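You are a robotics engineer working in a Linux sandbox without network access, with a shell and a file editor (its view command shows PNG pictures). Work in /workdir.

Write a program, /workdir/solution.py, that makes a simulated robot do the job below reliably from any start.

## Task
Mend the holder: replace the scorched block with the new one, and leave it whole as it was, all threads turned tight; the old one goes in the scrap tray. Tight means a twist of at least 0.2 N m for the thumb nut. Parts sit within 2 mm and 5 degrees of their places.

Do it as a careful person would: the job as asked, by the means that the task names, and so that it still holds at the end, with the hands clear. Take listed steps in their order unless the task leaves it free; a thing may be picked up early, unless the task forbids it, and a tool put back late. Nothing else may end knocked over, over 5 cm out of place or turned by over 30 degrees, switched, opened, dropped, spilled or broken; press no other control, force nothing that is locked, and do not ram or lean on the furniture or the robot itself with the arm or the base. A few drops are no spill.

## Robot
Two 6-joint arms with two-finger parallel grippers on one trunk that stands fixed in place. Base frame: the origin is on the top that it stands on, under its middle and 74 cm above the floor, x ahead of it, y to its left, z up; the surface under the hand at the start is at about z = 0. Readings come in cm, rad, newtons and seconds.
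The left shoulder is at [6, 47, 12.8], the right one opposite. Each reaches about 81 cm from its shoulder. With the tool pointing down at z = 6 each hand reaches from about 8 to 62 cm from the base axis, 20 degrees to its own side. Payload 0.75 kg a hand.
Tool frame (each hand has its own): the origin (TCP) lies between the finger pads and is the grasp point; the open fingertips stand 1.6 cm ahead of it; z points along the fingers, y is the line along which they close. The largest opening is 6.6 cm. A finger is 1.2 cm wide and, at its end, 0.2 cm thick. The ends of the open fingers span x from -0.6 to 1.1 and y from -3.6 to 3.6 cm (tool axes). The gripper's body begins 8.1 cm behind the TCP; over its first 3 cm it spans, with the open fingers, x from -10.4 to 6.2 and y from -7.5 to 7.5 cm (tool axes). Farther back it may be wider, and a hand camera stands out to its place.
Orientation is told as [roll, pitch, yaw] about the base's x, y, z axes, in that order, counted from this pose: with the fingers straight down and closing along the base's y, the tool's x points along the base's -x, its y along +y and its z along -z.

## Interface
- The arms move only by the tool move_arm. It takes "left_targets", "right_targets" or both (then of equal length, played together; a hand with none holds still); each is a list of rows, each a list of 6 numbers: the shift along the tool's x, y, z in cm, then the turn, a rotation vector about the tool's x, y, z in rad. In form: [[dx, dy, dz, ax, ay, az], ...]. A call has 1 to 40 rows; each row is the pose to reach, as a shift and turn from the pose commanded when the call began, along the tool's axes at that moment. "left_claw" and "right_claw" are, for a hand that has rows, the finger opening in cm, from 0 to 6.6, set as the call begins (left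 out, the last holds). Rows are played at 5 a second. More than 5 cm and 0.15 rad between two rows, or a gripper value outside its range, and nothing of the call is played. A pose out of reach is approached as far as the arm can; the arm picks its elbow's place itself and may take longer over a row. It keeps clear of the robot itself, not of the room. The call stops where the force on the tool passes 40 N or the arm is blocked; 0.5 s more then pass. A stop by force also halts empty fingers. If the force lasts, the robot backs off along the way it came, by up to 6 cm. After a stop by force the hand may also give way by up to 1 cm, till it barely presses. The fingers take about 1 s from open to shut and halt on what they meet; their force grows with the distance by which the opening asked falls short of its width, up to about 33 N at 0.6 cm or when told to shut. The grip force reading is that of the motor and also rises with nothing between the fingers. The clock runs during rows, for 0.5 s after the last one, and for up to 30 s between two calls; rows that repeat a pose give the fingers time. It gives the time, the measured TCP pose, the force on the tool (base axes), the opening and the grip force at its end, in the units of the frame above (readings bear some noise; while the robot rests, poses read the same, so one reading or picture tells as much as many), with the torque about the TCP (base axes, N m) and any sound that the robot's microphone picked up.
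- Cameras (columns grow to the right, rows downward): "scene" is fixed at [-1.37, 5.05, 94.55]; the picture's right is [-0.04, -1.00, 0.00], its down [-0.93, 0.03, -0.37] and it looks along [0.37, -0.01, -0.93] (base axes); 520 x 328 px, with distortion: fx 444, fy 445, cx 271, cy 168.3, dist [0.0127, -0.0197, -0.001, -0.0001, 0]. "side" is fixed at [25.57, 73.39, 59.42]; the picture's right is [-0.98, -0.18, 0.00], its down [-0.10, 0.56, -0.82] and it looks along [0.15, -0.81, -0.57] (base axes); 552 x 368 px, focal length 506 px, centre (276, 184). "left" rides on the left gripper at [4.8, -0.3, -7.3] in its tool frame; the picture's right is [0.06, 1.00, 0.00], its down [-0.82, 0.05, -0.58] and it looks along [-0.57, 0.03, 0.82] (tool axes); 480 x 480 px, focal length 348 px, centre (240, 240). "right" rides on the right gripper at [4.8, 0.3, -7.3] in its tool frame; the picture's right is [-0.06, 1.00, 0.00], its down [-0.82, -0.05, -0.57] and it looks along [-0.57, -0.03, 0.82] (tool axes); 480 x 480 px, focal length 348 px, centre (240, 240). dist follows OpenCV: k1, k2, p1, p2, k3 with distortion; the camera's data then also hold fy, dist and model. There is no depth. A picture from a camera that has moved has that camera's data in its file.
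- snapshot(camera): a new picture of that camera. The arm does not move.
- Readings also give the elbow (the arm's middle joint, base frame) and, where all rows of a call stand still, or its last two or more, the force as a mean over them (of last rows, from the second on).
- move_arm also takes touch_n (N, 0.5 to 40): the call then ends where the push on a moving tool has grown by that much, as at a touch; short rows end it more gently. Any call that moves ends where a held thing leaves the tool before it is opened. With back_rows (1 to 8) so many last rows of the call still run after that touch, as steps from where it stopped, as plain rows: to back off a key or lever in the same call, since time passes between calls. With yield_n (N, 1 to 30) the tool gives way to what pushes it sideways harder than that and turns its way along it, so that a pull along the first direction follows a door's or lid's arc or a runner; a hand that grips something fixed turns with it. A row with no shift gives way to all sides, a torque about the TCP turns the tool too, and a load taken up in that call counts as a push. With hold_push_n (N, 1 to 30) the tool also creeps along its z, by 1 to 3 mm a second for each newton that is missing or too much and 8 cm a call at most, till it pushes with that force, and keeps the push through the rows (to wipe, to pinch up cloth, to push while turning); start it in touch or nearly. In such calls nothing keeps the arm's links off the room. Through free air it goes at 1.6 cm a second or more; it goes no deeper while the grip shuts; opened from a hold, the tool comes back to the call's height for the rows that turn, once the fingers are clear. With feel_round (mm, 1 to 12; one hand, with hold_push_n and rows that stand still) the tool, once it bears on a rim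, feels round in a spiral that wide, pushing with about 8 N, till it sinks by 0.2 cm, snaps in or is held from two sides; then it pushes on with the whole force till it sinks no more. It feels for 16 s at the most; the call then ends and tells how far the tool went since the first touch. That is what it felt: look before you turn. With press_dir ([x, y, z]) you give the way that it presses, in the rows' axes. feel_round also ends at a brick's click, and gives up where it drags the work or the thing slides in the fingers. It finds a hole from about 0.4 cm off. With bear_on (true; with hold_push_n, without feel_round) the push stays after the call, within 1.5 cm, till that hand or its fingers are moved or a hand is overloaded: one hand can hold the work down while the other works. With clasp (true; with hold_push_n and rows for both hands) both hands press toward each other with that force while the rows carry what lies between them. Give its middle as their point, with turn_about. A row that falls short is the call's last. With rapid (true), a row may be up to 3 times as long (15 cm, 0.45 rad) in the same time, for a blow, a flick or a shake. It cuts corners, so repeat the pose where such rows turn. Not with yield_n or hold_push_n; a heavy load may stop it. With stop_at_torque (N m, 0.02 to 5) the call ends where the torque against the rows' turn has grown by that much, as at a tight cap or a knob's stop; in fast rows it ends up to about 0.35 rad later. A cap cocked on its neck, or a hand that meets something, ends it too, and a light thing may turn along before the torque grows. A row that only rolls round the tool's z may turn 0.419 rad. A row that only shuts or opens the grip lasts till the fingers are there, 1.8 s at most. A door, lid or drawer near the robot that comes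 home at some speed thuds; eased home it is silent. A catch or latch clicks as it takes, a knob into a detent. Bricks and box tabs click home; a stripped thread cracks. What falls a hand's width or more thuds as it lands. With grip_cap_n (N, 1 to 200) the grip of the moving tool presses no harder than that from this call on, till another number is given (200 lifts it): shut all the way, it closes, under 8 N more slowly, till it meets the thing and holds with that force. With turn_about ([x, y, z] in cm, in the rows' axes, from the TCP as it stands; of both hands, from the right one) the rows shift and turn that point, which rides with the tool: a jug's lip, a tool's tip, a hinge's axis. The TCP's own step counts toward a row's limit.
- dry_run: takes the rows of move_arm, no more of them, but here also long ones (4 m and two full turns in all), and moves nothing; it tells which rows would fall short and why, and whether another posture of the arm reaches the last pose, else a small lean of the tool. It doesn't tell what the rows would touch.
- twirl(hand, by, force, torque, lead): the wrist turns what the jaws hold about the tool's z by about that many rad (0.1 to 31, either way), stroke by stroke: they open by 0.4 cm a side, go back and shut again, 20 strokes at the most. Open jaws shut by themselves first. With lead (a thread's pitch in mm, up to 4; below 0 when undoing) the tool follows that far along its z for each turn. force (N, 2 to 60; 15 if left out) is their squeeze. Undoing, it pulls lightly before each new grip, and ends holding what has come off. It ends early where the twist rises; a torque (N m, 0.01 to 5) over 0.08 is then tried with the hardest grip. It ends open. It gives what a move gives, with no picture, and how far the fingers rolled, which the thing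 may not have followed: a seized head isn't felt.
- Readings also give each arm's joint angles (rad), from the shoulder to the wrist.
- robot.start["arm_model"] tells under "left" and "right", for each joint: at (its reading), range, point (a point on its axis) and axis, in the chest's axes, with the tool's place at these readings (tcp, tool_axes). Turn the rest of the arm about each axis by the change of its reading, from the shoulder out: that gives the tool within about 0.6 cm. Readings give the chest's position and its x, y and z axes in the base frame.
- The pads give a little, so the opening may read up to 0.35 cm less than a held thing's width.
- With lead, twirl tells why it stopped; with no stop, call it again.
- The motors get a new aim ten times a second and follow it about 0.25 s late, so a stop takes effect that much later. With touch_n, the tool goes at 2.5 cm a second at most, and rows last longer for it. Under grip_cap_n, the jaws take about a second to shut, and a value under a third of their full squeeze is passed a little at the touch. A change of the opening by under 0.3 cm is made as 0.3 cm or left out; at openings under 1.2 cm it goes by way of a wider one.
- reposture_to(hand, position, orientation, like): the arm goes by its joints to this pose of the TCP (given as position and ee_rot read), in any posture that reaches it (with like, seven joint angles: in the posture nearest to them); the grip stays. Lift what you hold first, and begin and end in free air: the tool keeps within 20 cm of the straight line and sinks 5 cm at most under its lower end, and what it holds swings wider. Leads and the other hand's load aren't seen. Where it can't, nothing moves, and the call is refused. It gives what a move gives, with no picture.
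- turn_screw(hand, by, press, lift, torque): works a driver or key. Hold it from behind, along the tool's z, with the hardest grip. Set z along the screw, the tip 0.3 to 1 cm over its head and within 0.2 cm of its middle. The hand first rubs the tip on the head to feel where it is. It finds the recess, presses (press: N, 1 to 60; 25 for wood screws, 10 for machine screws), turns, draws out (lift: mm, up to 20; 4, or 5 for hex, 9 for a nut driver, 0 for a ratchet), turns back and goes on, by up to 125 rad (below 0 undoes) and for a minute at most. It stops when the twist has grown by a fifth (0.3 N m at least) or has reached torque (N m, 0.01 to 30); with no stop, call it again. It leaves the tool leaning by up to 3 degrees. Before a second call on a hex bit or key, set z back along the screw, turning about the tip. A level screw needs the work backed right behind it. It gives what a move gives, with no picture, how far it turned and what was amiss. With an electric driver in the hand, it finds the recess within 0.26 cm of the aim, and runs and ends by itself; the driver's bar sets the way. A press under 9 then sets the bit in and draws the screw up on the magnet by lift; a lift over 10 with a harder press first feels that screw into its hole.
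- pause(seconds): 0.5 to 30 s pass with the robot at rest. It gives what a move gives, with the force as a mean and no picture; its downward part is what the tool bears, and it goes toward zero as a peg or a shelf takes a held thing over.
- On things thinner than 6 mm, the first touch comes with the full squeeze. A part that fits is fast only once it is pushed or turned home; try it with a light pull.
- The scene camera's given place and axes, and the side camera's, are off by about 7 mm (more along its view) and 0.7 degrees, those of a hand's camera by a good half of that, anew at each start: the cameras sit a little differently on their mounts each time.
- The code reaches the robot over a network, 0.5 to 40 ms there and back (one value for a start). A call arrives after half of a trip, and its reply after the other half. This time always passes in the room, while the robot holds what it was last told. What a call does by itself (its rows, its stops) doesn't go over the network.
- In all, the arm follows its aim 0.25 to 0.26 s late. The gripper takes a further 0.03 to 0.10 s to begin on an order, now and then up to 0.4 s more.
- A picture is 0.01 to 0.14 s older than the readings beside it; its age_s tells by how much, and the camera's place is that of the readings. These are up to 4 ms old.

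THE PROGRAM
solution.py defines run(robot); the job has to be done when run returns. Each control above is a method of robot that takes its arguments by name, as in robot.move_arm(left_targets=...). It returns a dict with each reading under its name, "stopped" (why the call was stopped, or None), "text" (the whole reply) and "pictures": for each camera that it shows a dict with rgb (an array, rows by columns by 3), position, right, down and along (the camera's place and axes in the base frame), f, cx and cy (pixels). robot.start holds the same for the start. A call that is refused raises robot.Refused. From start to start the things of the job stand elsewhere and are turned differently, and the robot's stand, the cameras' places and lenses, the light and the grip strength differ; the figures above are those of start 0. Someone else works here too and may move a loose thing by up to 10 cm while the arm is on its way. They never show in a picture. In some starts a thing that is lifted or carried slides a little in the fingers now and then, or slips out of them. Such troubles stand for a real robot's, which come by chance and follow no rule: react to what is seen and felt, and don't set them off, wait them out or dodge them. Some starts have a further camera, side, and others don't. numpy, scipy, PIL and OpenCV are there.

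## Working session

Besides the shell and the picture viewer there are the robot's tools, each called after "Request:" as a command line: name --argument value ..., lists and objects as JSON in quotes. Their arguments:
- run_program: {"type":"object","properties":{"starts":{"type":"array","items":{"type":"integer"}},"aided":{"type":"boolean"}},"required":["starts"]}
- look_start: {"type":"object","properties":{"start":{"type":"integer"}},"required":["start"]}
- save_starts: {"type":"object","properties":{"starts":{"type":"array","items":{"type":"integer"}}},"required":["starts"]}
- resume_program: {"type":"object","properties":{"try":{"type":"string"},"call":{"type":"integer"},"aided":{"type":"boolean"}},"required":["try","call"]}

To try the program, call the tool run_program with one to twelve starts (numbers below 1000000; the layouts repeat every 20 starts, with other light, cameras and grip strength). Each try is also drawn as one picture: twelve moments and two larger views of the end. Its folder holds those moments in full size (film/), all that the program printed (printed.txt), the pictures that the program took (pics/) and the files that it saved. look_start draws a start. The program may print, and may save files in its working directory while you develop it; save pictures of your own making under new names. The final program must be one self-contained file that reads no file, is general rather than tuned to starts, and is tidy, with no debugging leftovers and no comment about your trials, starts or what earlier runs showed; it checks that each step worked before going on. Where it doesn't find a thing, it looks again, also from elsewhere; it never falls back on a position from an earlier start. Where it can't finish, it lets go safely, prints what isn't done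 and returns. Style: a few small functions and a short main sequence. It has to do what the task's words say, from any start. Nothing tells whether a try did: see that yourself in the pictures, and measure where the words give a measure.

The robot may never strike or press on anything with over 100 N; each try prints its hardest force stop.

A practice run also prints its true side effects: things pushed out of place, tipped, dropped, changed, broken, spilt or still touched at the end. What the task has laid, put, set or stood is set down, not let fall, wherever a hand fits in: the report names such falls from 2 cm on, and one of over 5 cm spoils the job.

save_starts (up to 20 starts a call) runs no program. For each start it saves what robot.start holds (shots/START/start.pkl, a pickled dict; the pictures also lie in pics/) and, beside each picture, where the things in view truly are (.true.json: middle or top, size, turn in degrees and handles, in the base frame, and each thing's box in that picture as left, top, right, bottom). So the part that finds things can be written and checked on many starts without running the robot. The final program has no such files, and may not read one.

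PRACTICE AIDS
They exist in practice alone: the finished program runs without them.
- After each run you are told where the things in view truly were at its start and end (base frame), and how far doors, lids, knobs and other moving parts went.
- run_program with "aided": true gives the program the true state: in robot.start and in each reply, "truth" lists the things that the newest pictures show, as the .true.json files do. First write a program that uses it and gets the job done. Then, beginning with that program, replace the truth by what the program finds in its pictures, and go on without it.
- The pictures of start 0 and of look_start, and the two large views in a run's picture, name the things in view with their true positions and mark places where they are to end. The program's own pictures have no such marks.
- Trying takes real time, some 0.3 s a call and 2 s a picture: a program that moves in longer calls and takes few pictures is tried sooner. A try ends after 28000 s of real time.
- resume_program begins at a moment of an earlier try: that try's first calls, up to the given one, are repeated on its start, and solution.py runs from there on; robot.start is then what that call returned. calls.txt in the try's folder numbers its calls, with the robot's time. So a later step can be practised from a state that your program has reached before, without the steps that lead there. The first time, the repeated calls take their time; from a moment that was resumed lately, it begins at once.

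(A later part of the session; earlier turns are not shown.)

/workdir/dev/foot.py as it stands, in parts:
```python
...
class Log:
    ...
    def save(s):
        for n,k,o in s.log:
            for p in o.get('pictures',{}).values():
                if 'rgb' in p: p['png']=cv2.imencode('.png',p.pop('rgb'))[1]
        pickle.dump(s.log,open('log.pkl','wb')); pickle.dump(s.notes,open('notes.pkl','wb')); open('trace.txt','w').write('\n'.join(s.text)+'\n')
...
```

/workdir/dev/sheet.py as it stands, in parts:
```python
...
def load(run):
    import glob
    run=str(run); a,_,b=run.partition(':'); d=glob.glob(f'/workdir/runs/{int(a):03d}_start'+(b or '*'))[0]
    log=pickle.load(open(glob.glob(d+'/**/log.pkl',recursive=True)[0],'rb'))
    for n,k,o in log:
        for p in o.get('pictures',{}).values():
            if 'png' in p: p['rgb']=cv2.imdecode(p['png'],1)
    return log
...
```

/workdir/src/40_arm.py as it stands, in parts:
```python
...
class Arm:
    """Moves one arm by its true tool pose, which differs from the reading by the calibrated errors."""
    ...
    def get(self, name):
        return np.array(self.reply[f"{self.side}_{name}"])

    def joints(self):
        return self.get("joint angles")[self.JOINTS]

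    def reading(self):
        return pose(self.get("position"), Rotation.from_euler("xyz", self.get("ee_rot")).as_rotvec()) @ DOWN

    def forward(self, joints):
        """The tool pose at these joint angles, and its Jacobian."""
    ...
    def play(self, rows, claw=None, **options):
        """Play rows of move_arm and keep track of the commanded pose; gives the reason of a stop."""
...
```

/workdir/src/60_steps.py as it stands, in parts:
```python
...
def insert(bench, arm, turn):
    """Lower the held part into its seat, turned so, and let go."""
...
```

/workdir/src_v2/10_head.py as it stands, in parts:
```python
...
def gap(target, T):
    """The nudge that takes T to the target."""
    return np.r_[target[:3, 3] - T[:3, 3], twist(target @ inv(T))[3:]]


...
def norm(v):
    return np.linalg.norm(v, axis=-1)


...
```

Request:
run_program --starts '[24,31,40,41,42,43,45,47,48,50,54,58]' --aided true

```text
start 24: the program ran to its end; ended at 736 s after 546 calls; force stops 0; side effects: none; picture: runs/018_start24/film.png
truly, at the start (base frame, cm): block middle [40.7, 40.9, 1.7], turned 11.0 degrees; connector nest middle [29.5, 15.0, 4.2], turned -90.0 degrees; thumb nut middle [29.5, 21.4, 4.6], turned -90.0 degrees; thumb nut middle [29.5, 8.6, 4.6], turned -90.0 degrees; scorched block middle [29.5, 15.0, 3.1], turned -90.0 degrees; scrap tray top [34.7, -7.8, 0.4], turned -96.0 degrees; parts bin middle [37.0, -42.0, 5.0], turned -92.0 degrees; harness clip middle [63.9, -39.6, 1.2], turned -20.0 degrees; harness clip middle [66.1, -44.8, 1.2], turned 10.0 degrees; parts bin middle [66.0, -42.0, 5.0], turned -88.0 degrees; harness clip middle [72.0, -41.8, 1.2], turned -82.0 degrees; parts bin middle [37.0, 71.0, 5.0],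 turned -88.0 degrees; test holder leaflet middle [59.8, 19.1, 13.3], turned -107.0 degrees; scrap tray middle [34.7, -7.8, 1.4], turned -96.0 degrees
truly, at the end (base frame, cm): block middle [29.5, 15.0, 3.1], turned -90.0 degrees; connector nest middle [29.5, 15.0, 4.2], turned -90.0 degrees; thumb nut middle [29.5, 21.4, 4.6], turned 31.0 degrees; thumb nut middle [29.5, 8.6, 4.6], turned -48.0 degrees; scorched block middle [34.6, -8.1, 2.1], turned -96.0 degrees; scrap tray top [34.7, -7.8, 0.4], turned -96.0 degrees; parts bin middle [37.0, -42.0, 5.0], turned -92.0 degrees; parts bin middle [37.0, 71.0, 5.0], turned -88.0 degrees
The holder is mended.

start 31: the program ran to its end; ended at 508 s after 353 calls; force stops 0; side effects: none; picture: runs/018_start31/film.png
truly, at the start (base frame, cm): block middle [48.5, 21.0, 1.7], turned 173.0 degrees; connector nest middle [29.5, 0.0, 4.2], turned -90.0 degrees; thumb nut middle [29.5, 6.4, 4.6], turned -90.0 degrees; thumb nut middle [29.5, -6.4, 4.6], turned -90.0 degrees; scorched block middle [29.5, 0.0, 3.1], turned -90.0 degrees; scrap tray top [23.6, -22.8, 0.4], turned -125.0 degrees; scrap tray middle [23.6, -22.8, 1.4], turned -125.0 degrees; test holder leaflet middle [55.5, -9.0, 13.3], turned -84.0 degrees
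truly, at the end (base frame, cm): block middle [48.2, 20.8, 1.7], turned 174.0 degrees; connector nest middle [19.2, -0.5, 1.8], turned -89.0 degrees; thumb nut middle [30.3, 15.3, 0.8], turned -172.0 degrees; thumb nut middle [38.7, -7.5, 0.8], turned -171.0 degrees; scorched block middle [22.6, -24.1, 2.1], turned -124.0 degrees; scrap tray top [23.6, -22.8, 0.4], turned -125.0 degrees; parts bin middle [37.0, -57.0, 5.0], turned -92.0 degrees; scrap tray middle [23.6, -22.8, 1.4], turned -125.0 degrees
[292] Trouble: the new block is out of reach
[305] Trouble: the new block is out of reach
[314] Trouble: the new block is out of reach
[323] Trouble: the new block is out of reach
[332] Trouble: the new block is out of reach
[341] Trouble: the new block is out of reach
[350] Trouble: the new block is out of reach
Not done: fit the new block; fit the nest; screw the thumb nuts on tight; check the result

start 40: the program ran to its end; ended at 418 s after 304 calls; force stops 0; side effects: none; picture: runs/018_start40/film.png
truly, at the start (base frame, cm): block middle [38.4, 3.7, 1.7], turned -133.0 degrees; connector nest middle [29.5, 10.0, 4.2], turned -90.0 degrees; thumb nut middle [29.5, 16.4, 4.6], turned -90.0 degrees; thumb nut middle [29.5, 3.6, 4.6], turned -90.0 degrees; scorched block middle [29.5, 10.0, 3.1], turned -90.0 degrees; scrap tray top [32.6, -14.4, 0.4], turned -105.0 degrees; scrap tray middle [32.6, -14.4, 1.4], turned -105.0 degrees; test holder leaflet middle [63.0, 9.6, 13.3], turned -101.0 degrees; parts bin middle [37.0, -47.0, 5.0], turned -92.0 degrees
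truly, at the end (base frame, cm): block middle [38.4, 3.7, 1.7], turned -133.0 degrees; connector nest middle [40.3, 18.9, 1.8], turned -90.0 degrees; thumb nut middle [20.6, 15.5, 0.8], turned -173.0 degrees; thumb nut middle [20.0, 4.4, 0.8], turned -168.0 degrees; scorched block middle [17.2, -2.9, 1.7], turned -90.0 degrees; scrap tray top [32.6, -14.4, 0.4], turned -105.0 degrees; parts bin middle [37.0, 66.0, 5.0], turned -88.0 degrees; harness clip middle [63.9, -44.6, 1.2], turned -20.0 degrees; parts bin middle [37.0, -47.0, 5.0], turned -92.0 degrees; parts bin middle [66.0, -47.0, 5.0], turned -88.0 degrees; harness clip middle [66.1, -49.8, 1.2], turned 10.0 degrees; scrap tray middle [32.6, -14.4, 1.4], turned -105.0 degrees
[46] Trouble: the hand met something on its way
[279] Trouble: the scorched block is not where it was
[283] Trouble: the scorched block is not where it was
[287] Trouble: the scorched block is not where it was
[291] Trouble: the scorched block is not where it was
[295] Trouble: the scorched block is not where it was
[299] Trouble: the scorched block is not where it was
[303] Trouble: the scorched block is not where it was
Not done: scrap the scorched block; fit the new block; fit the nest; screw the thumb nuts on tight; check the result

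start 41: the program ran to its end; ended at 764 s after 565 calls; force stops 0; side effects: none; picture: runs/018_start41/film.png
truly, at the start (base frame, cm): block middle [31.6, 12.4, 1.7], turned -45.0 degrees; connector nest middle [24.5, 5.0, 4.2], turned -90.0 degrees; thumb nut middle [24.5, 11.4, 4.6], turned -90.0 degrees; thumb nut middle [24.5, -1.4, 4.6], turned -90.0 degrees; scorched block middle [24.5, 5.0, 3.1], turned -90.0 degrees; scrap tray top [32.9, -17.2, 0.4], turned -105.0 degrees; scrap tray middle [32.9, -17.2, 1.4], turned -105.0 degrees; test holder leaflet middle [56.0, -1.1, 13.3], turned -89.0 degrees; parts bin middle [32.0, 61.0, 5.0], turned -88.0 degrees
truly, at the end (base frame, cm): block middle [24.5, 5.0, 3.1], turned -90.0 degrees; connector nest middle [24.5, 5.1, 4.2], turned -90.0 degrees; thumb nut middle [24.5, 11.4, 4.6], turned 45.0 degrees; thumb nut middle [24.5, -1.4, 4.6], turned 173.0 degrees; scorched block middle [32.9, -17.2, 2.1], turned -104.0 degrees; scrap tray top [32.9, -17.2, 0.4], turned -105.0 degrees; parts bin middle [32.0, -52.0, 5.0], turned -92.0 degrees; parts bin middle [32.0, 61.0, 5.0], turned -88.0 degrees; scrap tray middle [32.9, -17.2, 1.4], turned -105.0 degrees; harness clip middle [58.9, -49.6, 1.2], turned -20.0 degrees; parts bin middle [61.0, -52.0, 5.0], turned -88.0 degrees; harness clip middle [61.1, -54.8, 1.2], turned 10.0 degrees
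The holder is mended.

start 42: the program ran to its end; ended at 726 s after 543 calls; force stops 0; side effects: none; picture: runs/018_start42/film.png
truly, at the start (base frame, cm): block middle [37.4, 5.9, 1.7], turned 168.0 degrees; connector nest middle [29.5, 5.0, 4.2], turned -90.0 degrees; thumb nut middle [29.5, 11.4, 4.6], turned -90.0 degrees; thumb nut middle [29.5, -1.4, 4.6], turned -90.0 degrees; scorched block middle [29.5, 5.0, 3.1], turned -90.0 degrees; scrap tray top [29.6, -13.3, 0.4], turned 176.0 degrees; scrap tray middle [29.6, -13.3, 1.4], turned 176.0 degrees; test holder leaflet middle [59.4, -1.1, 13.3], turned -104.0 degrees; parts bin middle [37.0, 61.0, 5.0], turned -88.0 degrees; parts bin middle [37.0, -52.0, 5.0], turned -92.0 degrees
truly, at the end (base frame, cm): block middle [29.5, 5.0, 3.1], turned 90.0 degrees; connector nest middle [29.5, 5.0, 4.2], turned -90.0 degrees; thumb nut middle [29.5, 11.4, 4.6], turned 40.0 degrees; thumb nut middle [29.5, -1.4, 4.6], turned 63.0 degrees; scorched block middle [29.7, -13.3, 2.1], turned -94.0 degrees; scrap tray top [29.6, -13.3, 0.4], turned 176.0 degrees; parts bin middle [37.0, -52.0, 5.0], turned -92.0 degrees; parts bin middle [37.0, 61.0, 5.0], turned -88.0 degrees; scrap tray middle [29.6, -13.3, 1.4], turned 176.0 degrees
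The holder is mended.

start 43: the program ran to its end; ended at 764 s after 562 calls; force stops 0; side effects: none; picture: runs/018_start43/film.png
truly, at the start (base frame, cm): block middle [39.1, 8.4, 1.7], turned -36.0 degrees; connector nest middle [29.5, 15.0, 4.2], turned -90.0 degrees; thumb nut middle [29.5, 21.4, 4.6], turned -90.0 degrees; thumb nut middle [29.5, 8.6, 4.6], turned -90.0 degrees; scorched block middle [29.5, 15.0, 3.1], turned -90.0 degrees; scrap tray top [25.3, -6.9, 0.4], turned -70.0 degrees; scrap tray middle [25.3, -6.9, 1.4], turned -70.0 degrees; test holder leaflet middle [59.1, 2.6, 13.3], turned -79.0 degrees; parts bin middle [37.0, 71.0, 5.0], turned -88.0 degrees; parts bin middle [37.0, -42.0, 5.0], turned -92.0 degrees
truly, at the end (base frame, cm): block middle [29.5, 15.0, 3.1], turned -90.0 degrees; connector nest middle [29.5, 14.9, 4.2], turned -90.0 degrees; thumb nut middle [29.5, 21.4, 4.6], turned 43.0 degrees; thumb nut middle [29.5, 8.6, 4.6], turned 32.0 degrees; scorched block middle [25.2, -6.7, 2.1], turned -70.0 degrees; scrap tray top [25.3, -6.9, 0.4], turned -70.0 degrees; parts bin middle [37.0, -42.0, 5.0], turned -92.0 degrees; parts bin middle [37.0, 71.0, 5.0], turned -88.0 degrees
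[319] Trouble: the hand met something on its way
The holder is mended.

start 45: the program ran to its end; ended at 837 s after 629 calls; force stops 0; side effects: none; picture: runs/018_start45/film.png
truly, at the start (base frame, cm): block middle [36.8, 6.9, 1.7], turned 121.0 degrees; connector nest middle [24.5, 5.0, 4.2], turned -90.0 degrees; thumb nut middle [24.5, 11.4, 4.6], turned -90.0 degrees; thumb nut middle [24.5, -1.4, 4.6], turned -90.0 degrees; scorched block middle [24.5, 5.0, 3.1], turned -90.0 degrees; scrap tray top [33.8, -12.2, 0.4], turned -82.0 degrees; scrap tray middle [33.8, -12.2, 1.4], turned -82.0 degrees; test holder leaflet middle [58.0, 6.8, 13.3], turned -77.0 degrees; parts bin middle [32.0, -52.0, 5.0], turned -92.0 degrees
truly, at the end (base frame, cm): block middle [24.5, 5.0, 3.1], turned 90.0 degrees; connector nest middle [24.5, 5.0, 4.2], turned -90.0 degrees; thumb nut middle [24.5, 11.4, 4.6], turned -32.0 degrees; thumb nut middle [24.5, -1.4, 4.6], turned 174.0 degrees; scorched block middle [33.8, -12.0, 2.1], turned -82.0 degrees; scrap tray top [33.8, -12.2, 0.4], turned -82.0 degrees; parts bin middle [32.0, -52.0, 5.0], turned -92.0 degrees; parts bin middle [32.0, 61.0, 5.0], turned -88.0 degrees; harness clip middle [58.9, -49.6, 1.2], turned -20.0 degrees; parts bin middle [61.0, -52.0, 5.0], turned -88.0 degrees; scrap tray middle [33.8, -12.2, 1.4], turned -82.0 degrees; harness clip middle [61.1, -54.8, 1.2], turned 10.0 degrees
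[306] Trouble: the nest is not where it was
The holder is mended.

start 47: the program ran to its end; ended at 704 s after 503 calls; force stops 0; side effects: none; picture: runs/018_start47/film.png
truly, at the start (base frame, cm): block middle [35.9, -10.7, 1.7], turned 126.0 degrees; connector nest middle [29.5, 0.0, 4.2], turned -90.0 degrees; thumb nut middle [29.5, 6.4, 4.6], turned -90.0 degrees; thumb nut middle [29.5, -6.4, 4.6], turned -90.0 degrees; scorched block middle [29.5, 0.0, 3.1], turned -90.0 degrees; scrap tray top [15.7, -13.1, 0.4], turned 40.0 degrees; scrap tray middle [15.7, -13.1, 1.4], turned 40.0 degrees; test holder leaflet middle [58.8, 1.8, 13.3], turned -105.0 degrees
truly, at the end (base frame, cm): block middle [29.5, 0.0, 3.1], turned 90.0 degrees; connector nest middle [29.5, 0.0, 4.2], turned -91.0 degrees; thumb nut middle [29.5, 6.4, 4.6], turned 44.0 degrees; thumb nut middle [29.5, -6.4, 4.6], turned 173.0 degrees; scorched block middle [16.4, -14.3, 2.1], turned -50.0 degrees; scrap tray top [15.7, -13.1, 0.4], turned 40.0 degrees; parts bin middle [37.0, 56.0, 5.0], turned -88.0 degrees; parts bin middle [37.0, -57.0, 5.0], turned -92.0 degrees; scrap tray middle [15.7, -13.1, 1.4], turned 40.0 degrees; harness clip middle [63.9, -54.6, 1.2], turned -20.0 degrees
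The holder is mended.

start 48: the program ran to its end; ended at 426 s after 309 calls; force stops 0; side effects: none; picture: runs/018_start48/film.png
truly, at the start (base frame, cm): block middle [41.9, 16.9, 1.7], turned 93.0 degrees; connector nest middle [29.5, 10.0, 4.2], turned -90.0 degrees; thumb nut middle [29.5, 16.4, 4.6], turned -90.0 degrees; thumb nut middle [29.5, 3.6, 4.6], turned -90.0 degrees; scorched block middle [29.5, 10.0, 3.1], turned -90.0 degrees; scrap tray top [36.6, -11.1, 0.4], turned -85.0 degrees; test holder leaflet middle [56.8, 17.0, 13.3], turned -88.0 degrees; scrap tray middle [36.6, -11.1, 1.4], turned -85.0 degrees
truly, at the end (base frame, cm): block middle [41.9, 16.9, 1.7], turned 93.0 degrees; connector nest middle [18.6, 17.9, 1.8], turned -91.0 degrees; thumb nut middle [29.7, 25.8, 0.8], turned -170.0 degrees; thumb nut middle [19.9, 3.3, 0.8], turned -169.0 degrees; scorched block middle [18.8, -3.9, 1.7], turned -90.0 degrees; scrap tray top [36.6, -11.1, 0.4], turned -85.0 degrees; parts bin middle [37.0, 66.0, 5.0], turned -88.0 degrees; parts bin middle [66.0, -47.0, 5.0], turned -88.0 degrees; harness clip middle [63.9, -44.6, 1.2], turned -20.0 degrees; parts bin middle [37.0, -47.0, 5.0], turned -92.0 degrees; harness clip middle [66.1, -49.8, 1.2], turned 10.0 degrees; harness clip middle [72.0, -46.8, 1.2], turned -82.0 degrees; scrap tray middle [36.6, -11.1, 1.4], turned -85.0 degrees
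[45] Trouble: the hand met something on its way
[278] Trouble: the scorched block is not where it was
[283] Trouble: the scorched block is not where it was
[288] Trouble: the scorched block is not where it was
[293] Trouble: the scorched block is not where it was
[298] Trouble: the scorched block is not where it was
[303] Trouble: the scorched block is not where it was
[308] Trouble: the scorched block is not where it was
Not done: scrap the scorched block; fit the new block; fit the nest; screw the thumb nuts on tight; check the result

start 50: the program ran to its end; ended at 763 s after 544 calls; force stops 0; side effects: none; picture: runs/018_start50/film.png
truly, at the start (base frame, cm): block middle [22.3, 12.2, 1.7], turned -73.0 degrees; connector nest middle [24.5, 0.0, 4.2], turned -90.0 degrees; thumb nut middle [24.5, 6.4, 4.6], turned -90.0 degrees; thumb nut middle [24.5, -6.4, 4.6], turned -90.0 degrees; scorched block middle [24.5, 0.0, 3.1], turned -90.0 degrees; scrap tray top [21.8, -26.9, 0.4], turned -77.0 degrees; test holder leaflet middle [55.9, 11.0, 13.3], turned -94.0 degrees; scrap tray middle [21.8, -26.9, 1.4], turned -77.0 degrees
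truly, at the end (base frame, cm): block middle [24.5, 0.0, 3.1], turned -90.0 degrees; connector nest middle [24.5, 0.0, 4.2], turned -90.0 degrees; thumb nut middle [24.5, 6.4, 4.6], turned 42.0 degrees; thumb nut middle [24.5, -6.4, 4.6], turned 178.0 degrees; scorched block middle [21.6, -27.0, 2.1], turned -77.0 degrees; scrap tray top [21.8, -26.9, 0.4], turned -77.0 degrees; parts bin middle [32.0, 56.0, 5.0], turned -88.0 degrees; parts bin middle [32.0, -57.0, 5.0], turned -92.0 degrees; scrap tray middle [21.8, -26.9, 1.4], turned -77.0 degrees; harness clip middle [58.9, -54.6, 1.2], turned -20.0 degrees; parts bin middle [61.0, -57.0, 5.0], turned -88.0 degrees; harness clip middle [61.1, -59.8, 1.2], turned 10.0 degrees
The holder is mended.

start 54: the program ran to its end; ended at 742 s after 551 calls; force stops 0; side effects: none; picture: runs/018_start54/film.png
truly, at the start (base frame, cm): block middle [21.3, 13.3, 1.7], turned -80.0 degrees; connector nest middle [29.5, 10.0, 4.2], turned -90.0 degrees; thumb nut middle [29.5, 16.4, 4.6], turned -90.0 degrees; thumb nut middle [29.5, 3.6, 4.6], turned -90.0 degrees; scorched block middle [29.5, 10.0, 3.1], turned -90.0 degrees; scrap tray top [38.4, -10.7, 0.4], turned -105.0 degrees; scrap tray middle [38.4, -10.7, 1.4], turned -105.0 degrees; test holder leaflet middle [61.2, 21.4, 13.3], turned -92.0 degrees; parts bin middle [37.0, -47.0, 5.0], turned -92.0 degrees
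truly, at the end (base frame, cm): block middle [29.5, 10.0, 3.1], turned -90.0 degrees; connector nest middle [29.5, 10.0, 4.2], turned -90.0 degrees; thumb nut middle [29.5, 16.4, 4.6], turned 35.0 degrees; thumb nut middle [29.5, 3.6, 4.6], turned 39.0 degrees; scorched block middle [38.4, -10.7, 2.1], turned -105.0 degrees; scrap tray top [38.5, -10.7, 0.4], turned -105.0 degrees; parts bin middle [37.0, -47.0, 5.0], turned -92.0 degrees; parts bin middle [37.0, 66.0, 5.0], turned -88.0 degrees
The holder is mended.

start 58: the program ran to its end; ended at 727 s after 533 calls; force stops 0; side effects: none; picture: runs/018_start58/film.png
truly, at the start (base frame, cm): block middle [32.5, 1.4, 1.7], turned 97.0 degrees; connector nest middle [24.5, 0.0, 4.2], turned -90.0 degrees; thumb nut middle [24.5, 6.4, 4.6], turned -90.0 degrees; thumb nut middle [24.5, -6.4, 4.6], turned -90.0 degrees; scorched block middle [24.5, 0.0, 3.1], turned -90.0 degrees; scrap tray top [22.9, -23.8, 0.4], turned -98.0 degrees; test holder leaflet middle [51.8, 7.5, 13.3], turned -108.0 degrees; scrap tray middle [22.9, -23.8, 1.4], turned -98.0 degrees; parts bin middle [32.0, -57.0, 5.0], turned -92.0 degrees; parts bin middle [61.0, -57.0, 5.0], turned -88.0 degrees
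truly, at the end (base frame, cm): block middle [24.5, 0.0, 3.1], turned 90.0 degrees; connector nest middle [24.5, -0.1, 4.2], turned -90.0 degrees; thumb nut middle [24.5, 6.4, 4.6], turned 39.0 degrees; thumb nut middle [24.5, -6.4, 4.6], turned 176.0 degrees; scorched block middle [22.8, -25.4, 2.1], turned -98.0 degrees; scrap tray top [22.9, -23.8, 0.4], turned -98.0 degrees; parts bin middle [32.0, 56.0, 5.0], turned -88.0 degrees; parts bin middle [32.0, -57.0, 5.0], turned -92.0 degrees; scrap tray middle [22.9, -23.8, 1.4], turned -98.0 degrees; harness clip middle [58.9, -54.6, 1.2], turned -20.0 degrees; parts bin middle [61.0, -57.0, 5.0], turned -88.0 degrees; harness clip middle [61.1, -59.8, 1.2], turned 10.0 degrees
The holder is mended.
```

```bash
cd /workdir; cat dev/calls.py | head -20; t(){ awk -v a=$2 -v b=$3 '{n=substr($1,2)+0} n>=a&&n<=b' runs/$1/trace.txt | grep -v -E "fit (nut|block|nest) .*NEVER" | cut -c1-130; }; t 018_start40 40 47; t 018_start40 240 284; t 018_start48 40 46;  t 018_start43 308 320; python3 dev/calls.py 18:40 39 47
```

```text
import sys; sys.path.insert(0,'/workdir/dev')
from sheet import *
np.set_printoptions(precision=2,suppress=True,linewidth=200)
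log=load(sys.argv[1])
for i in range(int(sys.argv[2]),min(len(log),int(sys.argv[3])+1)):
    n,k,o=log[i]
    if n=='snapshot': print(i,'snap',k['camera']); continue
    s=k.get('hand') or ('left' if 'left_targets' in k else 'right'); r=k.get(s+'_targets',[[0]*6])
    opt={a.replace(s+'_',''):b for a,b in k.items() if 'targets' not in a and a!='hand'}
    print(i,s[0],len(r),np.array(r[-1]),opt or '','P',o[s+'_position'],'j6',o[s+'_joint angles'][6],'F',o[s+'_wrist_force'],'Tz',o[s+'_wrist_torque'][2],'w',o[s+'_width'],(o['stopped'] or '')[11:60])
[43]  fit Shape 0.97 [-0.2  0.4  0.3  0.  -0.1 -0.2]
[43]  fit Shape 0.97 [-0.2  0.4  0.3  0.  -0.1 -0.2]
[43]  fit Shape 0.97 [-0.2  0.4  0.3  0.  -0.1 -0.2]
[43]  fit Shape 0.97 [-0.2  0.4  0.3  0.  -0.1 -0.2]
[43]  fit Shape 0.97 [-0.2  0.4  0.3  0.  -0.1 -0.2]
[43]  fit Shape 0.97 [-0.2  0.4  0.3  0.  -0.1 -0.2]
[43] > unscrew thumb nut
[43] > survey thumb nut
[46] STOP row 18 (right hand): the arm was blocked
[46] TROUBLE the hand met something on its way
[46] > let_go
[46] > unscrew thumb nut
[46] > survey thumb nut
[241] > scrap
[241] > survey scorched block scrap tray
[245] > pick scorched block
[245] > straddle scorched block
[245] > pick scorched block
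[245] > straddle scorched block
[250]  fit Shape 0.93 [-0.3 -0.4  0.3 -0.2  0.2 -0.1]
[252]  fit Shape 0.93 [-0.5  0.3  0.6 -0.   0.1 -0. ]
[261]  fit block 0.97 [ 0.1 -0.3 -0.2  0.4  0.1 -0.2]
[261]  fit block 0.97 [ 0.3  0.2 -0.5  0.7  0.  -0.2]
[261]  fit block 0.97 [-0.   1.4  2.9  1.3  0.1 -0.2]
[261]  fit block 0.6 [ 0.1  0.8  1.4 -0.2  0.1 -0.2]
[261]  fit block 0.59 [ 0.3 -0.6  0.6 -1.4  0.  -0. ]
[261] held 0.96 [   0.5   -0.2   31.  -127.  -127.2   -0.2]
[261] > set_down left
[266]  fit block 0.7 [ 0.1  0.8 -3.2  0.6 -0.3  0. ]
[266]  fit block 0.8 [ 0.1  0.5  0.7  0.8 -0.3  0. ]
[266]  fit block 0.61 [ 0.2 -0.4 -0.2 -0.  -0.1  0.1]
[266]  fit block 0.84 [ 0.2 -1.  -2.5  0.7 -0.3  0.1]
[266]  fit block 0.67 [-0.  -0.2  0.1 -1.1 -0.1  0.2]
[266] held 0.76 [   1.4   -0.1   34.3 -126.3 -126.4    2.1]
[270] STOP row 2 (left hand): touch
[273] > straddle scorched block
[279]  fit block 0.0 [-0.  0.  0.  0.  0.  0.]
[279]  share brown 0.0
[279]  fit block 0.0 [ 0.  0. -0.  0. -0. -0.]
[279]  share brown 0.0
[279] TROUBLE the scorched block is not where it was
[279] > let_go
[279] > scrap
[279] > survey scorched block scrap tray
[281] > pick scorched block
[281] > scout scorched block
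[283]  fit block 0.0 [-0.  0.  0.  0.  0.  0.]
[283]  share brown 0.0
[283]  fit block 0.0 [-0. -0.  0. -0.  0.  0.]
[283]  share brown 0.0
[283] TROUBLE the scorched block is not where it was
[283] > let_go
[283] > scrap
[283] > survey scorched block scrap tray
[42]  fit Shape 0.94 [-0.6 -0.1  0.1 -0.  -0.1 -0. ]
[42]  fit Shape 0.94 [-0.6 -0.1  0.1 -0.  -0.1 -0. ]
[42]  fit Shape 0.94 [-0.6 -0.1  0.1 -0.  -0.1 -0. ]
[42]  fit Shape 0.94 [-0.6 -0.1  0.1 -0.  -0.1 -0. ]
[42]  fit Shape 0.93 [-0.6 -0.1  0.1 -0.  -0.1 -0. ]
[42]  fit Shape 0.94 [-0.6 -0.1  0.1 -0.  -0.1 -0. ]
[42] > unscrew thumb nut
[42] > survey thumb nut
[45] STOP row 18 (right hand): the arm was blocked
[45] TROUBLE the hand met something on its way
[45] > let_go
[45] > unscrew thumb nut
[45] > survey thumb nut
[312]  fit nest 0.6 [-0.1 -1.1 -0.2 -0.   0.1  0.2]
[312]  fit nest 0.76 [ 0.   0.9  0.3  2.  -0.   0.9]
[312]  fit nest 0.65 [ 0.  -0.1 -0.3  0.1 -0.7  0.3]
[312]  fit nest 0.63 [-0.5  0.6 -2.3 -0.1 -0.   0.5]
[312]  fit nest 0.76 [-1.7 -1.7  3.4  0.7  0.9  0.5]
[312] held 0.7 [   1.4    0.3   33.2    0.1 -179.7    1.1]
[312] > insert left
[316]  fit nest 0.73 [-0.3  0.  -0.1  0.1  0.5 -0.1]
[316]  fit nest 0.53 [-0.4 -0.7 -2.6 -0.5 -0.2 -0.2]
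[316]  fit nest 0.66 [ 0.   0.3  1.3  0.3 -0.7 -0.2]
[316]  fit nest 0.73 [ 0.   0.1  0.1  0.1  0.4 -0.1]
[316]  fit nest 0.59 [ 0.7  0.5 -1.1  0.8 -0.3 -0.2]
[316] held 0.72 [   1.7    0.3   33.3    0.3 -179.1    1.3]
[316]  fit Shape 0.0 [-0.  0.  0. -0.  0. -0.]
[316]  fit Shape 0.0 [-0.  0.  0. -0.  0. -0.]
[316]  fit Shape 0.5 [-2.7  0.  -0.5 -0.1 -0.1  0.5]
[316]  fit Shape 0.0 [-0.  0.  0. -0.  0. -0.]
[316]  fit Shape 0.5 [-2.7  0.  -0.5 -0.1 -0.1  0.5]
[316]  fit Shape 0.5 [-2.7  0.  -0.5 -0.1 -0.1  0.5]
[316]  fit Shape 0.0 [-0.  0.  0. -0.  0. -0.]
[319] STOP row 2 (left hand): the arm was blocked
[319] TROUBLE the hand met something on its way
[319] > let_go
[319] > set_down left
39 snap right
40 r 1 [ 0.02 -0.06  0.54  0.02  0.   -0.  ] {'claw': 6.6} P [28.11, 8.23, 8.64] j6 1.182 F [-2.0, -4.0, 0.2] Tz -0.02 w 6.59 
41 r 4 [-0.96 -2.81 -5.04 -0.03  0.45 -0.02] {'claw': 6.6} P [29.02, 4.72, 13.31] j6 1.052 F [-3.9, -5.4, -0.5] Tz -0.01 w 6.59 
42 r 1 [-0.25 -0.11  0.58 -0.    0.    0.  ] {'claw': 6.6} P [29.0, 4.9, 12.08] j6 1.04 F [3.0, 4.6, 1.5] Tz -0.03 w 6.59 
43 snap right
44 r 1 [ 0.54  0.46 -1.66  0.01 -0.    0.01]  P [29.07, 4.8, 14.0] j6 1.098 F [-1.3, -2.8, 0.6] Tz 0.02 w 6.59 
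45 r 3 [ 0.   0.   0.   0.   0.  -1.1]  P [29.11, 4.86, 13.89] j6 0.044 F [-0.5, -1.1, 0.2] Tz 0.0 w 6.59 
46 r 18 [ 48.35 -10.47 -15.33   0.35  -0.28   1.13]  P [52.4, -31.07, 31.04] j6 0.394 F [2.6, 0.4, 2.3] Tz 0.02 w 6.59 row 18 (right hand): the arm was blocked; the com
47 r 11 [ 29.08 -15.28   2.85   0.18   0.04   0.03]  P [52.4, -31.07, 31.03] j6 0.394 F [2.3, 0.5, 2.7] Tz 0.01 w 6.59 
```

```bash
cd /workdir; python3 dev/fits.py 18:40/279,283/block 18:48/278,283/block
```

```text
(no output)
```

```bash
cd /workdir; python3 - <<'EOF'
import sys; sys.path.insert(0,'dev')
from sheet import *
log=load('18:40')
for i in (44,45,46,47,48):
    n,k,o=log[i]
    print(i,n,[o.get('right_'+x) for x in('position','ee_rot','joint angles')],o.get('stopped'))
print(log[0][2]['arm_model']['right']['range'])
EOF
python3 dev/calls.py 18:40 46 52; python3 dev/calls.py 18:40 270 283;  python3 dev/calls.py 18:43 312 322
```

```text
44 move_arm [[29.07, 4.8, 14.0], [0.208, 0.393, 0.09], [1.002, 1.026, 0.0, 0.248, 0.464, 1.906, 1.098]] None
45 move_arm [[29.11, 4.86, 13.89], [0.442, 0.002, 1.142], [1.002, 1.107, 0.0, 0.087, 0.476, 1.972, 0.044]] None
46 move_arm [[52.4, -31.07, 31.04], [0.22, -0.035, 0.012], [0.248, 0.768, 0.0, 0.061, 0.257, 2.211, 0.394]] stopped in row 18 (right hand): the arm was blocked; the commanded pose is now the measured one
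47 move_arm [[52.4, -31.07, 31.03], [0.22, -0.035, 0.012], [0.248, 0.768, 0.0, 0.063, 0.257, 2.211, 0.394]] None
48 snapshot [None, None, None] None
[[-3.05433, 3.05433], [-1.81514, 1.22173], [0.0, 0.0], [0.03491, 3.10669], [-3.05433, 3.05433], [-1.8326, 2.19911], [-3.05433, 3.05433]]
46 r 18 [ 48.35 -10.47 -15.33   0.35  -0.28   1.13]  P [52.4, -31.07, 31.04] j6 0.394 F [2.6, 0.4, 2.3] Tz 0.02 w 6.59 row 18 (right hand): the arm was blocked; the com
47 r 11 [ 29.08 -15.28   2.85   0.18   0.04   0.03]  P [52.4, -31.07, 31.03] j6 0.394 F [2.3, 0.5, 2.7] Tz 0.01 w 6.59 
48 snap scene
49 r 11 [ 29.08 -15.28   2.84   0.18   0.04   0.03]  P [52.4, -31.07, 31.02] j6 0.394 F [2.2, 1.2, 2.0] Tz 0.0 w 6.59 
50 l 1 [-0.12 -0.29 -0.84  0.01 -0.   -0.  ] {'claw': 6.6} P [24.37, 47.43, 24.16] j6 -0.024 F [-0.9, 1.6, -1.2] Tz -0.04 w 6.59 
51 l 16 [ -4.05 -43.48  13.47  -0.03   0.01   0.78] {'claw': 6.6} P [29.75, 4.25, 11.64] j6 0.323 F [-1.8, 3.8, -0.9] Tz 0.05 w 6.59 
52 l 1 [-0.03 -0.    1.03  0.   -0.   -0.  ] {'claw': 6.6} P [30.0, 3.81, 11.14] j6 0.319 F [0.1, -0.4, 0.4] Tz 0.04 w 6.59 
270 l 8 [ 0.4  -0.05  2.83  0.01  0.02 -0.  ] {'touch_n': 4} P [17.38, -2.7, 3.94] j6 -0.204 F [0.1, -1.9, 1.5] Tz 0.03 w 2.48 row 2 (left hand): the force on the tool changed 
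271 l 2 [-0.28  0.05 -0.91 -0.   -0.01  0.  ]  P [17.38, -2.6, 3.97] j6 -0.204 F [1.2, -2.5, -1.2] Tz -0.02 w 2.48 
272 l 1 [0. 0. 0. 0. 0. 0.] {'grip_cap_n': 34, 'claw': 3.8331086701842167} P [17.33, -2.51, 3.98] j6 -0.204 F [0.6, -1.7, -1.5] Tz 0.0 w 3.89 
273 l 4 [-0.32 -0.04 -3.74 -0.   -0.01 -0.  ]  P [17.36, -2.5, 7.35] j6 -0.199 F [0.1, -0.3, -1.7] Tz -0.04 w 3.89 
274 l 2 [-0.16 -0.02 -5.57 -0.    0.06  0.01]  P [17.51, -2.52, 13.52] j6 -0.197 F [0.1, 2.4, -0.5] Tz -0.01 w 3.89 
275 l 1 [-0.09  0.16 -0.18 -0.01  0.04  0.  ]  P [17.7, -2.55, 14.45] j6 -0.197 F [-0.6, 4.5, -1.2] Tz 0.03 w 3.89 
276 l 18 [50.41  8.32 -9.03  0.04 -0.02 -1.56]  P [24.34, 47.33, 25.57] j6 -0.003 F [-1.2, -0.4, -1.3] Tz 0.08 w 3.89 
277 l 1 [-0.02  0.01  0.86  0.    0.   -0.  ]  P [24.63, 47.33, 25.19] j6 -0.007 F [0.1, 0.9, 1.3] Tz -0.02 w 3.89 
278 r 17 [35.55 22.89 27.35  0.12  0.21 -1.52] {'claw': 6.6} P [52.46, -31.11, 30.65] j6 0.394 F [0.0, 0.8, 1.1] Tz 0.0 w 6.59 
279 snap right
280 r 11 [ 29.07 -15.21   2.89   0.17   0.03   0.02]  P [52.46, -31.11, 30.65] j6 0.394 F [0.6, 0.4, -0.6] Tz 0.0 w 6.59 
281 snap scene
282 r 18 [36.97 23.32 26.38  0.21  0.06  0.05] {'claw': 6.6} P [52.46, -31.11, 30.65] j6 0.394 F [1.7, -0.5, 0.9] Tz 0.03 w 6.59 
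283 snap right
312 snap left
313 l 1 [-0.1   0.68  1.27 -0.03 -0.   -0.  ]  P [12.78, 13.87, 4.06] j6 1.36 F [-0.1, -0.3, 0.1] Tz 0.0 w 5.15 
314 l 6 [-17.18   1.66  -4.23  -0.03   0.    -0.01]  P [27.63, 14.46, 8.04] j6 0.916 F [-12.7, 5.3, -0.4] Tz -0.2 w 5.15 
315 l 1 [ 0.03 -0.02  1.15  0.    0.    0.  ]  P [27.61, 14.16, 7.85] j6 0.916 F [-14.3, 4.4, 11.4] Tz -0.12 w 5.15 
316 snap left
317 l 4 [-2.04  0.82 -1.11  0.03 -0.06 -0.05] {'touch_n': 12} P [27.71, 14.19, 8.01] j6 0.942 F [-19.4, -0.7, 6.9] Tz -0.26 w 5.15 
318 l 4 [-2.38  0.69 -0.6   0.01 -0.04 -0.02] {'touch_n': 12} P [27.94, 14.19, 8.28] j6 0.948 F [-30.2, 2.9, 7.6] Tz 0.23 w 5.15 
319 l 3 [-1.5   0.9   0.9  -0.02 -0.01 -0.01] {'touch_n': 12} P [27.99, 14.18, 8.33] j6 0.946 F [0.7, -0.2, 0.1] Tz -0.05 w 5.15 row 2 (left hand): the arm was blocked; the comma
320 l 1 [-0.01  0.03 -2.55 -0.   -0.   -0.  ]  P [27.77, 14.51, 9.83] j6 0.946 F [0.5, -0.1, -3.0] Tz 0.03 w 5.15 
321 l 5 [-12.37  -6.03   3.68  -0.01  -0.02  -0.  ]  P [39.82, 7.76, 7.55] j6 0.845 F [-3.2, 3.0, -1.1] Tz 0.02 w 5.15 
322 l 1 [ 0.08 -0.04  2.57  0.    0.    0.  ]  P [40.14, 7.37, 5.36] j6 0.845 F [0.4, -0.7, -0.9] Tz -0.02 w 5.15 
```

View /workdir/view/a.png

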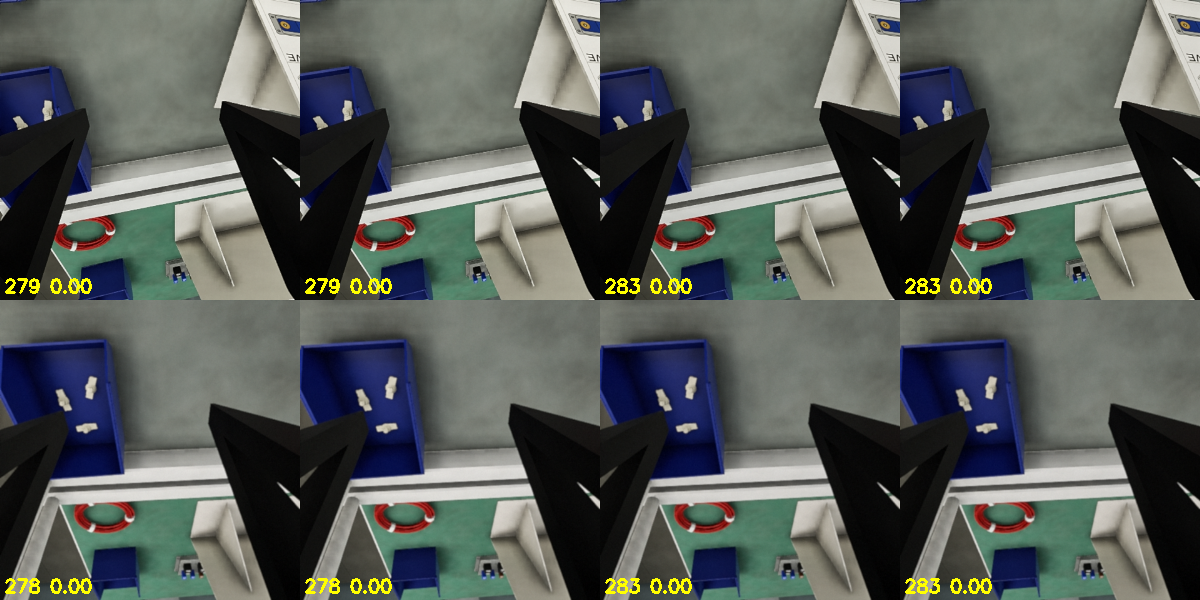

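```bash
cd /workdir; cat > dev/droop.py <<'EOF'
import sys,glob,pickle,numpy as np
src=''.join(open(f).read() for f in sorted(glob.glob('/workdir/src/[1-5]*.py'))); exec(src)
np.set_printoptions(precision=4,suppress=True,linewidth=170)
class Fake:
    def __init__(s,log): s.start=log[0][2]
    def move_arm(s,**k): return s.now
D=[]
for n_,d in enumerate(sorted(glob.glob('/workdir/runs/01[78]_*'))):
    log=pickle.load(open(d+'/log.pkl','rb')); r=Fake(log); arms={s:Arm(r,s) for s in('left','right')}
    for n,k,o in log:
        if n!='move_arm': continue
        s='left' if 'left_targets' in k else 'right'; a=arms[s]; r.now=o; q0=a.joints(); rows=k[s+'_targets']
        st=a.play(rows)
        if st or 'touch_n' in k or len(rows)<5 or norm(np.array(rows[-1][:3]))<10 or a.joints()[2]<0.4: continue
        q=a.joints(); J=a.forward(q)[1]; g=gap(a.command,a.reading()); lag=np.linalg.solve(J,g)
        D.append(np.r_[n_*2+(s=='left'),g,lag,q-q0,J[2],q])
D=np.array(D); np.save('/tmp/droop.npy',D); print(len(D))
g,lag,mv,lev=D[:,1:7],D[:,7:13],D[:,13:19],D[:,19:25]
print('droop z pct',np.percentile(g[:,2],[0,5,50,95,100]),'xy',np.percentile(norm(g[:,:2]),[50,95,100]))
for j in range(6):
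    ok=np.abs(mv[:,j])>0.03; A=np.c_[np.ones(len(D)),np.sign(mv[:,j]),lev[:,j]][ok]; c=np.linalg.lstsq(A,lag[ok,j],rcond=None)[0]
    print(j,ok.sum(),c*1000,'res',(lag[ok,j]-A@c).std()*1000,'lev',np.percentile(lev[:,j],[5,95]))
EOF
python3 dev/droop.py
cp solution.py /tmp/sol_keep.py; cat > solution.py <<'EOF'
def run(robot):
    print(robot.start['right_joint angles'])
    try:
        r=robot.reposture_to(hand='right',position=[25,-47,26],orientation=[0,0,0],like=[0,-0.4,0,1.8,0,1.7,0])
        print(r['text'][:600])
        r=robot.move_arm(right_targets=[[0,0,2,0,0,0]])
        print(r['right_position'],r['right_joint angles'])
    except robot.Refused as e: print('refused',e)
EOF
python3 - <<'EOF'
import sys; sys.path.insert(0,'/workdir/dev')
from sheet import *
log=load('18:41')
for i in (1,2,3): print([log[i][2].get(k) for k in('left_joint angles','right_joint angles','left_position','right_position')])
EOF
```

```text
599
droop z pct [-0.8073 -0.3258  0.1236  0.9519  2.2744] xy [0.3892 0.9606 2.2369]
0 592 [ 3.9307 -3.2708  0.    ] res 12.210683071513776 lev [0. 0.]
1 595 [26.6981 10.4439  0.6554] res 12.157557886509089 lev [-52.3191 -17.5895]
2 591 [29.2998  0.3262  1.44  ] res 17.470774870167503 lev [-30.7286 -26.5698]
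3 148 [-11.2131  -8.415   -3.3617] res 13.090320325572284 lev [-1.1052  1.3113]
4 564 [ 5.6309  2.7218 -2.1116] res 14.58346003771188 lev [-0.9382  1.1456]
5 486 [    0.5921    -3.3937 -5304.168 ] res 16.03814740707503 lev [-0.0006  0.0005]
[[0.005, -0.559, 0.0, 2.054, 0.005, 1.648, 0.009], [0.927, 0.386, 0.0, 1.052, 0.002, 1.724, 0.916], [25.01, 46.8, 23.68], [33.7, -10.1, 22.37]]
[[0.0, -0.56, 0.0, 2.056, 0.007, 1.649, 0.003], [-0.016, -0.559, 0.0, 2.054, 0.014, 1.649, -0.01], [24.96, 46.85, 23.63], [25.0, -47.01, 23.67]]
[None, None, None, None]
```

Request:
resume_program --try "018_start40" --call 47

```text
start 40: the program ran to its end; ended at 120 s after 2 calls; force stops 0; side effects: none; picture: runs/019_start40/film.png
truly, at the start (base frame, cm): block middle [38.4, 3.7, 1.7], turned -133.0 degrees; connector nest middle [29.5, 10.0, 4.2], turned -90.0 degrees; thumb nut middle [29.5, 16.4, 4.6], turned -90.0 degrees; thumb nut middle [29.5, 3.6, 4.6], turned -90.0 degrees; scorched block middle [29.5, 10.0, 3.1], turned -90.0 degrees; scrap tray top [32.6, -14.4, 0.4], turned -105.0 degrees; scrap tray middle [32.6, -14.4, 1.4], turned -105.0 degrees; test holder leaflet middle [63.0, 9.6, 13.3], turned -101.0 degrees; parts bin middle [37.0, -47.0, 5.0], turned -92.0 degrees
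truly, at the end (base frame, cm): block middle [38.4, 3.7, 1.7], turned -133.0 degrees; connector nest middle [29.5, 10.0, 4.2], turned -90.0 degrees; thumb nut middle [29.5, 16.4, 4.6], turned -90.0 degrees; thumb nut middle [29.5, 3.6, 4.6], turned -90.0 degrees; scorched block middle [29.5, 10.0, 3.1], turned -90.0 degrees; scrap tray top [32.6, -14.4, 0.4], turned -105.0 degrees; parts bin middle [37.0, -47.0, 5.0], turned -92.0 degrees; parts bin middle [37.0, 66.0, 5.0], turned -88.0 degrees; scrap tray middle [32.6, -14.4, 1.4], turned -105.0 degrees
[0.248, 0.768, 0.0, 0.063, 0.257, 2.211, 0.394]
clock: 119.0
left_position: [24.38, 47.63, 23.56]
left_ee_rot: [-0.019, 0.016, 0.024]
left_wrist_force: [0.1, 0.8, -0.5]
left_wrist_torque: [0.03, 0.0, 0.04]
left_width: 6.59
left_grip_force: 0.0
left_joint angles: [-0.054, -0.571, 0.0, 2.065, 0.017, 1.665, -0.028]
left_elbow: [-5.22, 46.4, 41.31]
right_position: [25.11, -46.89, 25.86]
right_ee_rot: [0.0, 0.012, -0.002]
right_wrist_force: [1.0, 0.8, 1.3]
right_wrist_torque: [0.0, 0.09, -0.01]
right_width: 6.59
right_grip_force: 0.0
right_joint angles: [0.007, -0.541, 0.0, 1.97, 0.0, 1.726, 0.007]
right_elbow: [-4.31, -47.1, 41.59]
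chest positi
[25.03, -46.89, 23.9] [0.007, -0.55, 0.0, 2.042, 0.0, 1.663, 0.007]
```

```bash
cd /workdir; cp /tmp/sol_keep.py solution.py; python3 - <<'EOF'
import numpy as np
np.set_printoptions(precision=2,suppress=True,linewidth=170)
D=np.load('/tmp/droop.npy'); g,lag,mv,lev=D[:,1:7],D[:,7:13],D[:,13:19],D[:,19:25]
F=np.array([4.5, 10, 7.3, 1.2, 1.2, 5]) / 1000
mid=((lag-F*np.sign(mv))*lev).sum(1)
for a in np.unique(D[:,0]):
    m=D[:,0]==a
    if m.sum()>8 and np.abs(mid[m]).max()>0.9:
        o=np.argsort(-lev[m,1]); print(int(a),'r',-lev[m,1][o][::3].round(0),'\n   z',mid[m][o][::3])
err=np.concatenate([np.diff(mid[D[:,0]==a]) for a in np.unique(D[:,0])]); print(np.percentile(err,[0,2,50,98,100]))
print(np.array([np.median(mid[D[:,0]==a]) for a in np.unique(D[:,0])]))
EOF
python3 dev/calls.py 18:43 303 313
```

```text
1 r [19. 20. 20. 20. 21. 34. 35. 44. 44.] 
   z [-0.08  1.52  0.51  0.7   0.66  0.19  0.09  0.44  0.13]
5 r [18. 18. 19. 19. 33. 44. 44. 52.] 
   z [ 0.77  0.82  0.89  0.13  0.14 -0.1   0.53  0.24]
13 r [19. 19. 20. 20. 35. 40. 42. 47. 52.] 
   z [-0.07  1.03  0.79  1.12  0.14  0.19  0.    0.37  0.23]
15 r [18. 19. 19. 29. 43. 48. 50.] 
   z [0.89 0.33 0.19 0.46 0.39 0.27 0.17]
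19 r [17. 18. 18. 18. 49. 49. 49.] 
   z [0.97 0.59 0.79 0.01 0.01 0.01 0.19]
22 r [19. 20. 41. 55.] 
   z [0.15 0.98 0.61 0.39]
27 r [17. 18. 18. 18. 32. 38. 40. 40. 50.] 
   z [ 0.5  -0.5   2.06 -0.17  1.77  0.31 -0.05 -0.13  0.22]
28 r [19. 20. 45. 55.] 
   z [-0.07  0.31  0.43  0.08]
29 r [19. 20. 20. 38. 42. 46.] 
   z [0.67 1.12 0.83 0.21 0.13 0.09]
30 r [19. 19. 20. 46. 52. 56.] 
   z [0.02 0.51 0.41 0.3  0.78 0.86]
35 r [18. 19. 45. 51.] 
   z [ 0.93  1.05 -0.02  0.01]
37 r [17. 18. 19. 19. 38. 43. 49. 53.] 
   z [0.6  0.83 1.29 0.27 0.22 0.13 0.22 0.41]
38 r [18. 18. 19. 45. 51.] 
   z [-0.45 -0.64  0.07  0.34 -0.02]
[-2.29 -1.02  0.04  1.03  2.01]
[ 0.19  0.29  0.33  0.22  0.24  0.29  0.22  0.25  0.32  0.28  0.14  0.34  0.06  0.23  0.19  0.28  0.42  0.17 -0.18  0.3   0.26  0.27  0.25  0.29  0.17  0.42  0.26  0.22
  0.33  0.4   0.46  0.25  0.24  0.31  0.31  0.45  0.21  0.33  0.32  0.59]
303 l 2 [ 0.09 -0.91 -0.52  0.02 -0.01  0.02] {'touch_n': 12} P [12.69, 14.27, 3.49] j6 1.368 F [-0.6, 1.8, 0.2] Tz 0.06 w 6.59 
304 l 2 [ 0.24  0.56 -0.32  0.    0.    0.01] {'touch_n': 12} P [12.57, 14.46, 3.54] j6 1.356 F [1.2, -2.4, -0.2] Tz 0.06 w 6.59 
305 l 2 [-0.27 -0.41  0.36 -0.01  0.   -0.02] {'touch_n': 12} P [12.53, 14.44, 3.42] j6 1.356 F [-0.4, 2.6, 0.2] Tz -0.03 w 6.59 
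306 l 2 [-0.24 -0.23 -0.75  0.02 -0.01 -0.01] {'touch_n': 12} P [12.63, 14.19, 3.7] j6 1.358 F [0.2, -0.2, -1.0] Tz -0.07 w 6.59 
307 l 2 [ 0.49  0.85  1.17 -0.04  0.01  0.01] {'touch_n': 12} P [12.62, 14.55, 3.28] j6 1.374 F [0.0, -0.2, 1.6] Tz -0.02 w 6.59 
308 l 2 [-0.29 -0.94 -1.24  0.04 -0.    0.01] {'touch_n': 12} P [12.56, 14.24, 3.57] j6 1.347 F [-0.1, 0.3, -1.6] Tz 0.0 w 6.59 
309 l 2 [ 0.06  0.56  0.88 -0.03  0.   -0.02] {'touch_n': 12} P [12.68, 14.21, 3.43] j6 1.368 F [0.7, -0.1, 0.0] Tz -0.04 w 6.59 
310 l 1 [0. 0. 0. 0. 0. 0.] {'grip_cap_n': 34, 'claw': 0.0} P [12.67, 14.22, 3.42] j6 1.368 F [-0.4, 0.6, 3.3] Tz 0.0 w 5.15 
311 l 4 [-0.22 -0.89 -1.96  0.05 -0.01  0.01] {'touch_n': 25} P [12.7, 13.88, 4.47] j6 1.356 F [-1.2, 0.2, -2.4] Tz 0.02 w 5.15 
312 snap left
313 l 1 [-0.1   0.68  1.27 -0.03 -0.   -0.  ]  P [12.78, 13.87, 4.06] j6 1.36 F [-0.1, -0.3, 0.1] Tz 0.0 w 5.15 
```

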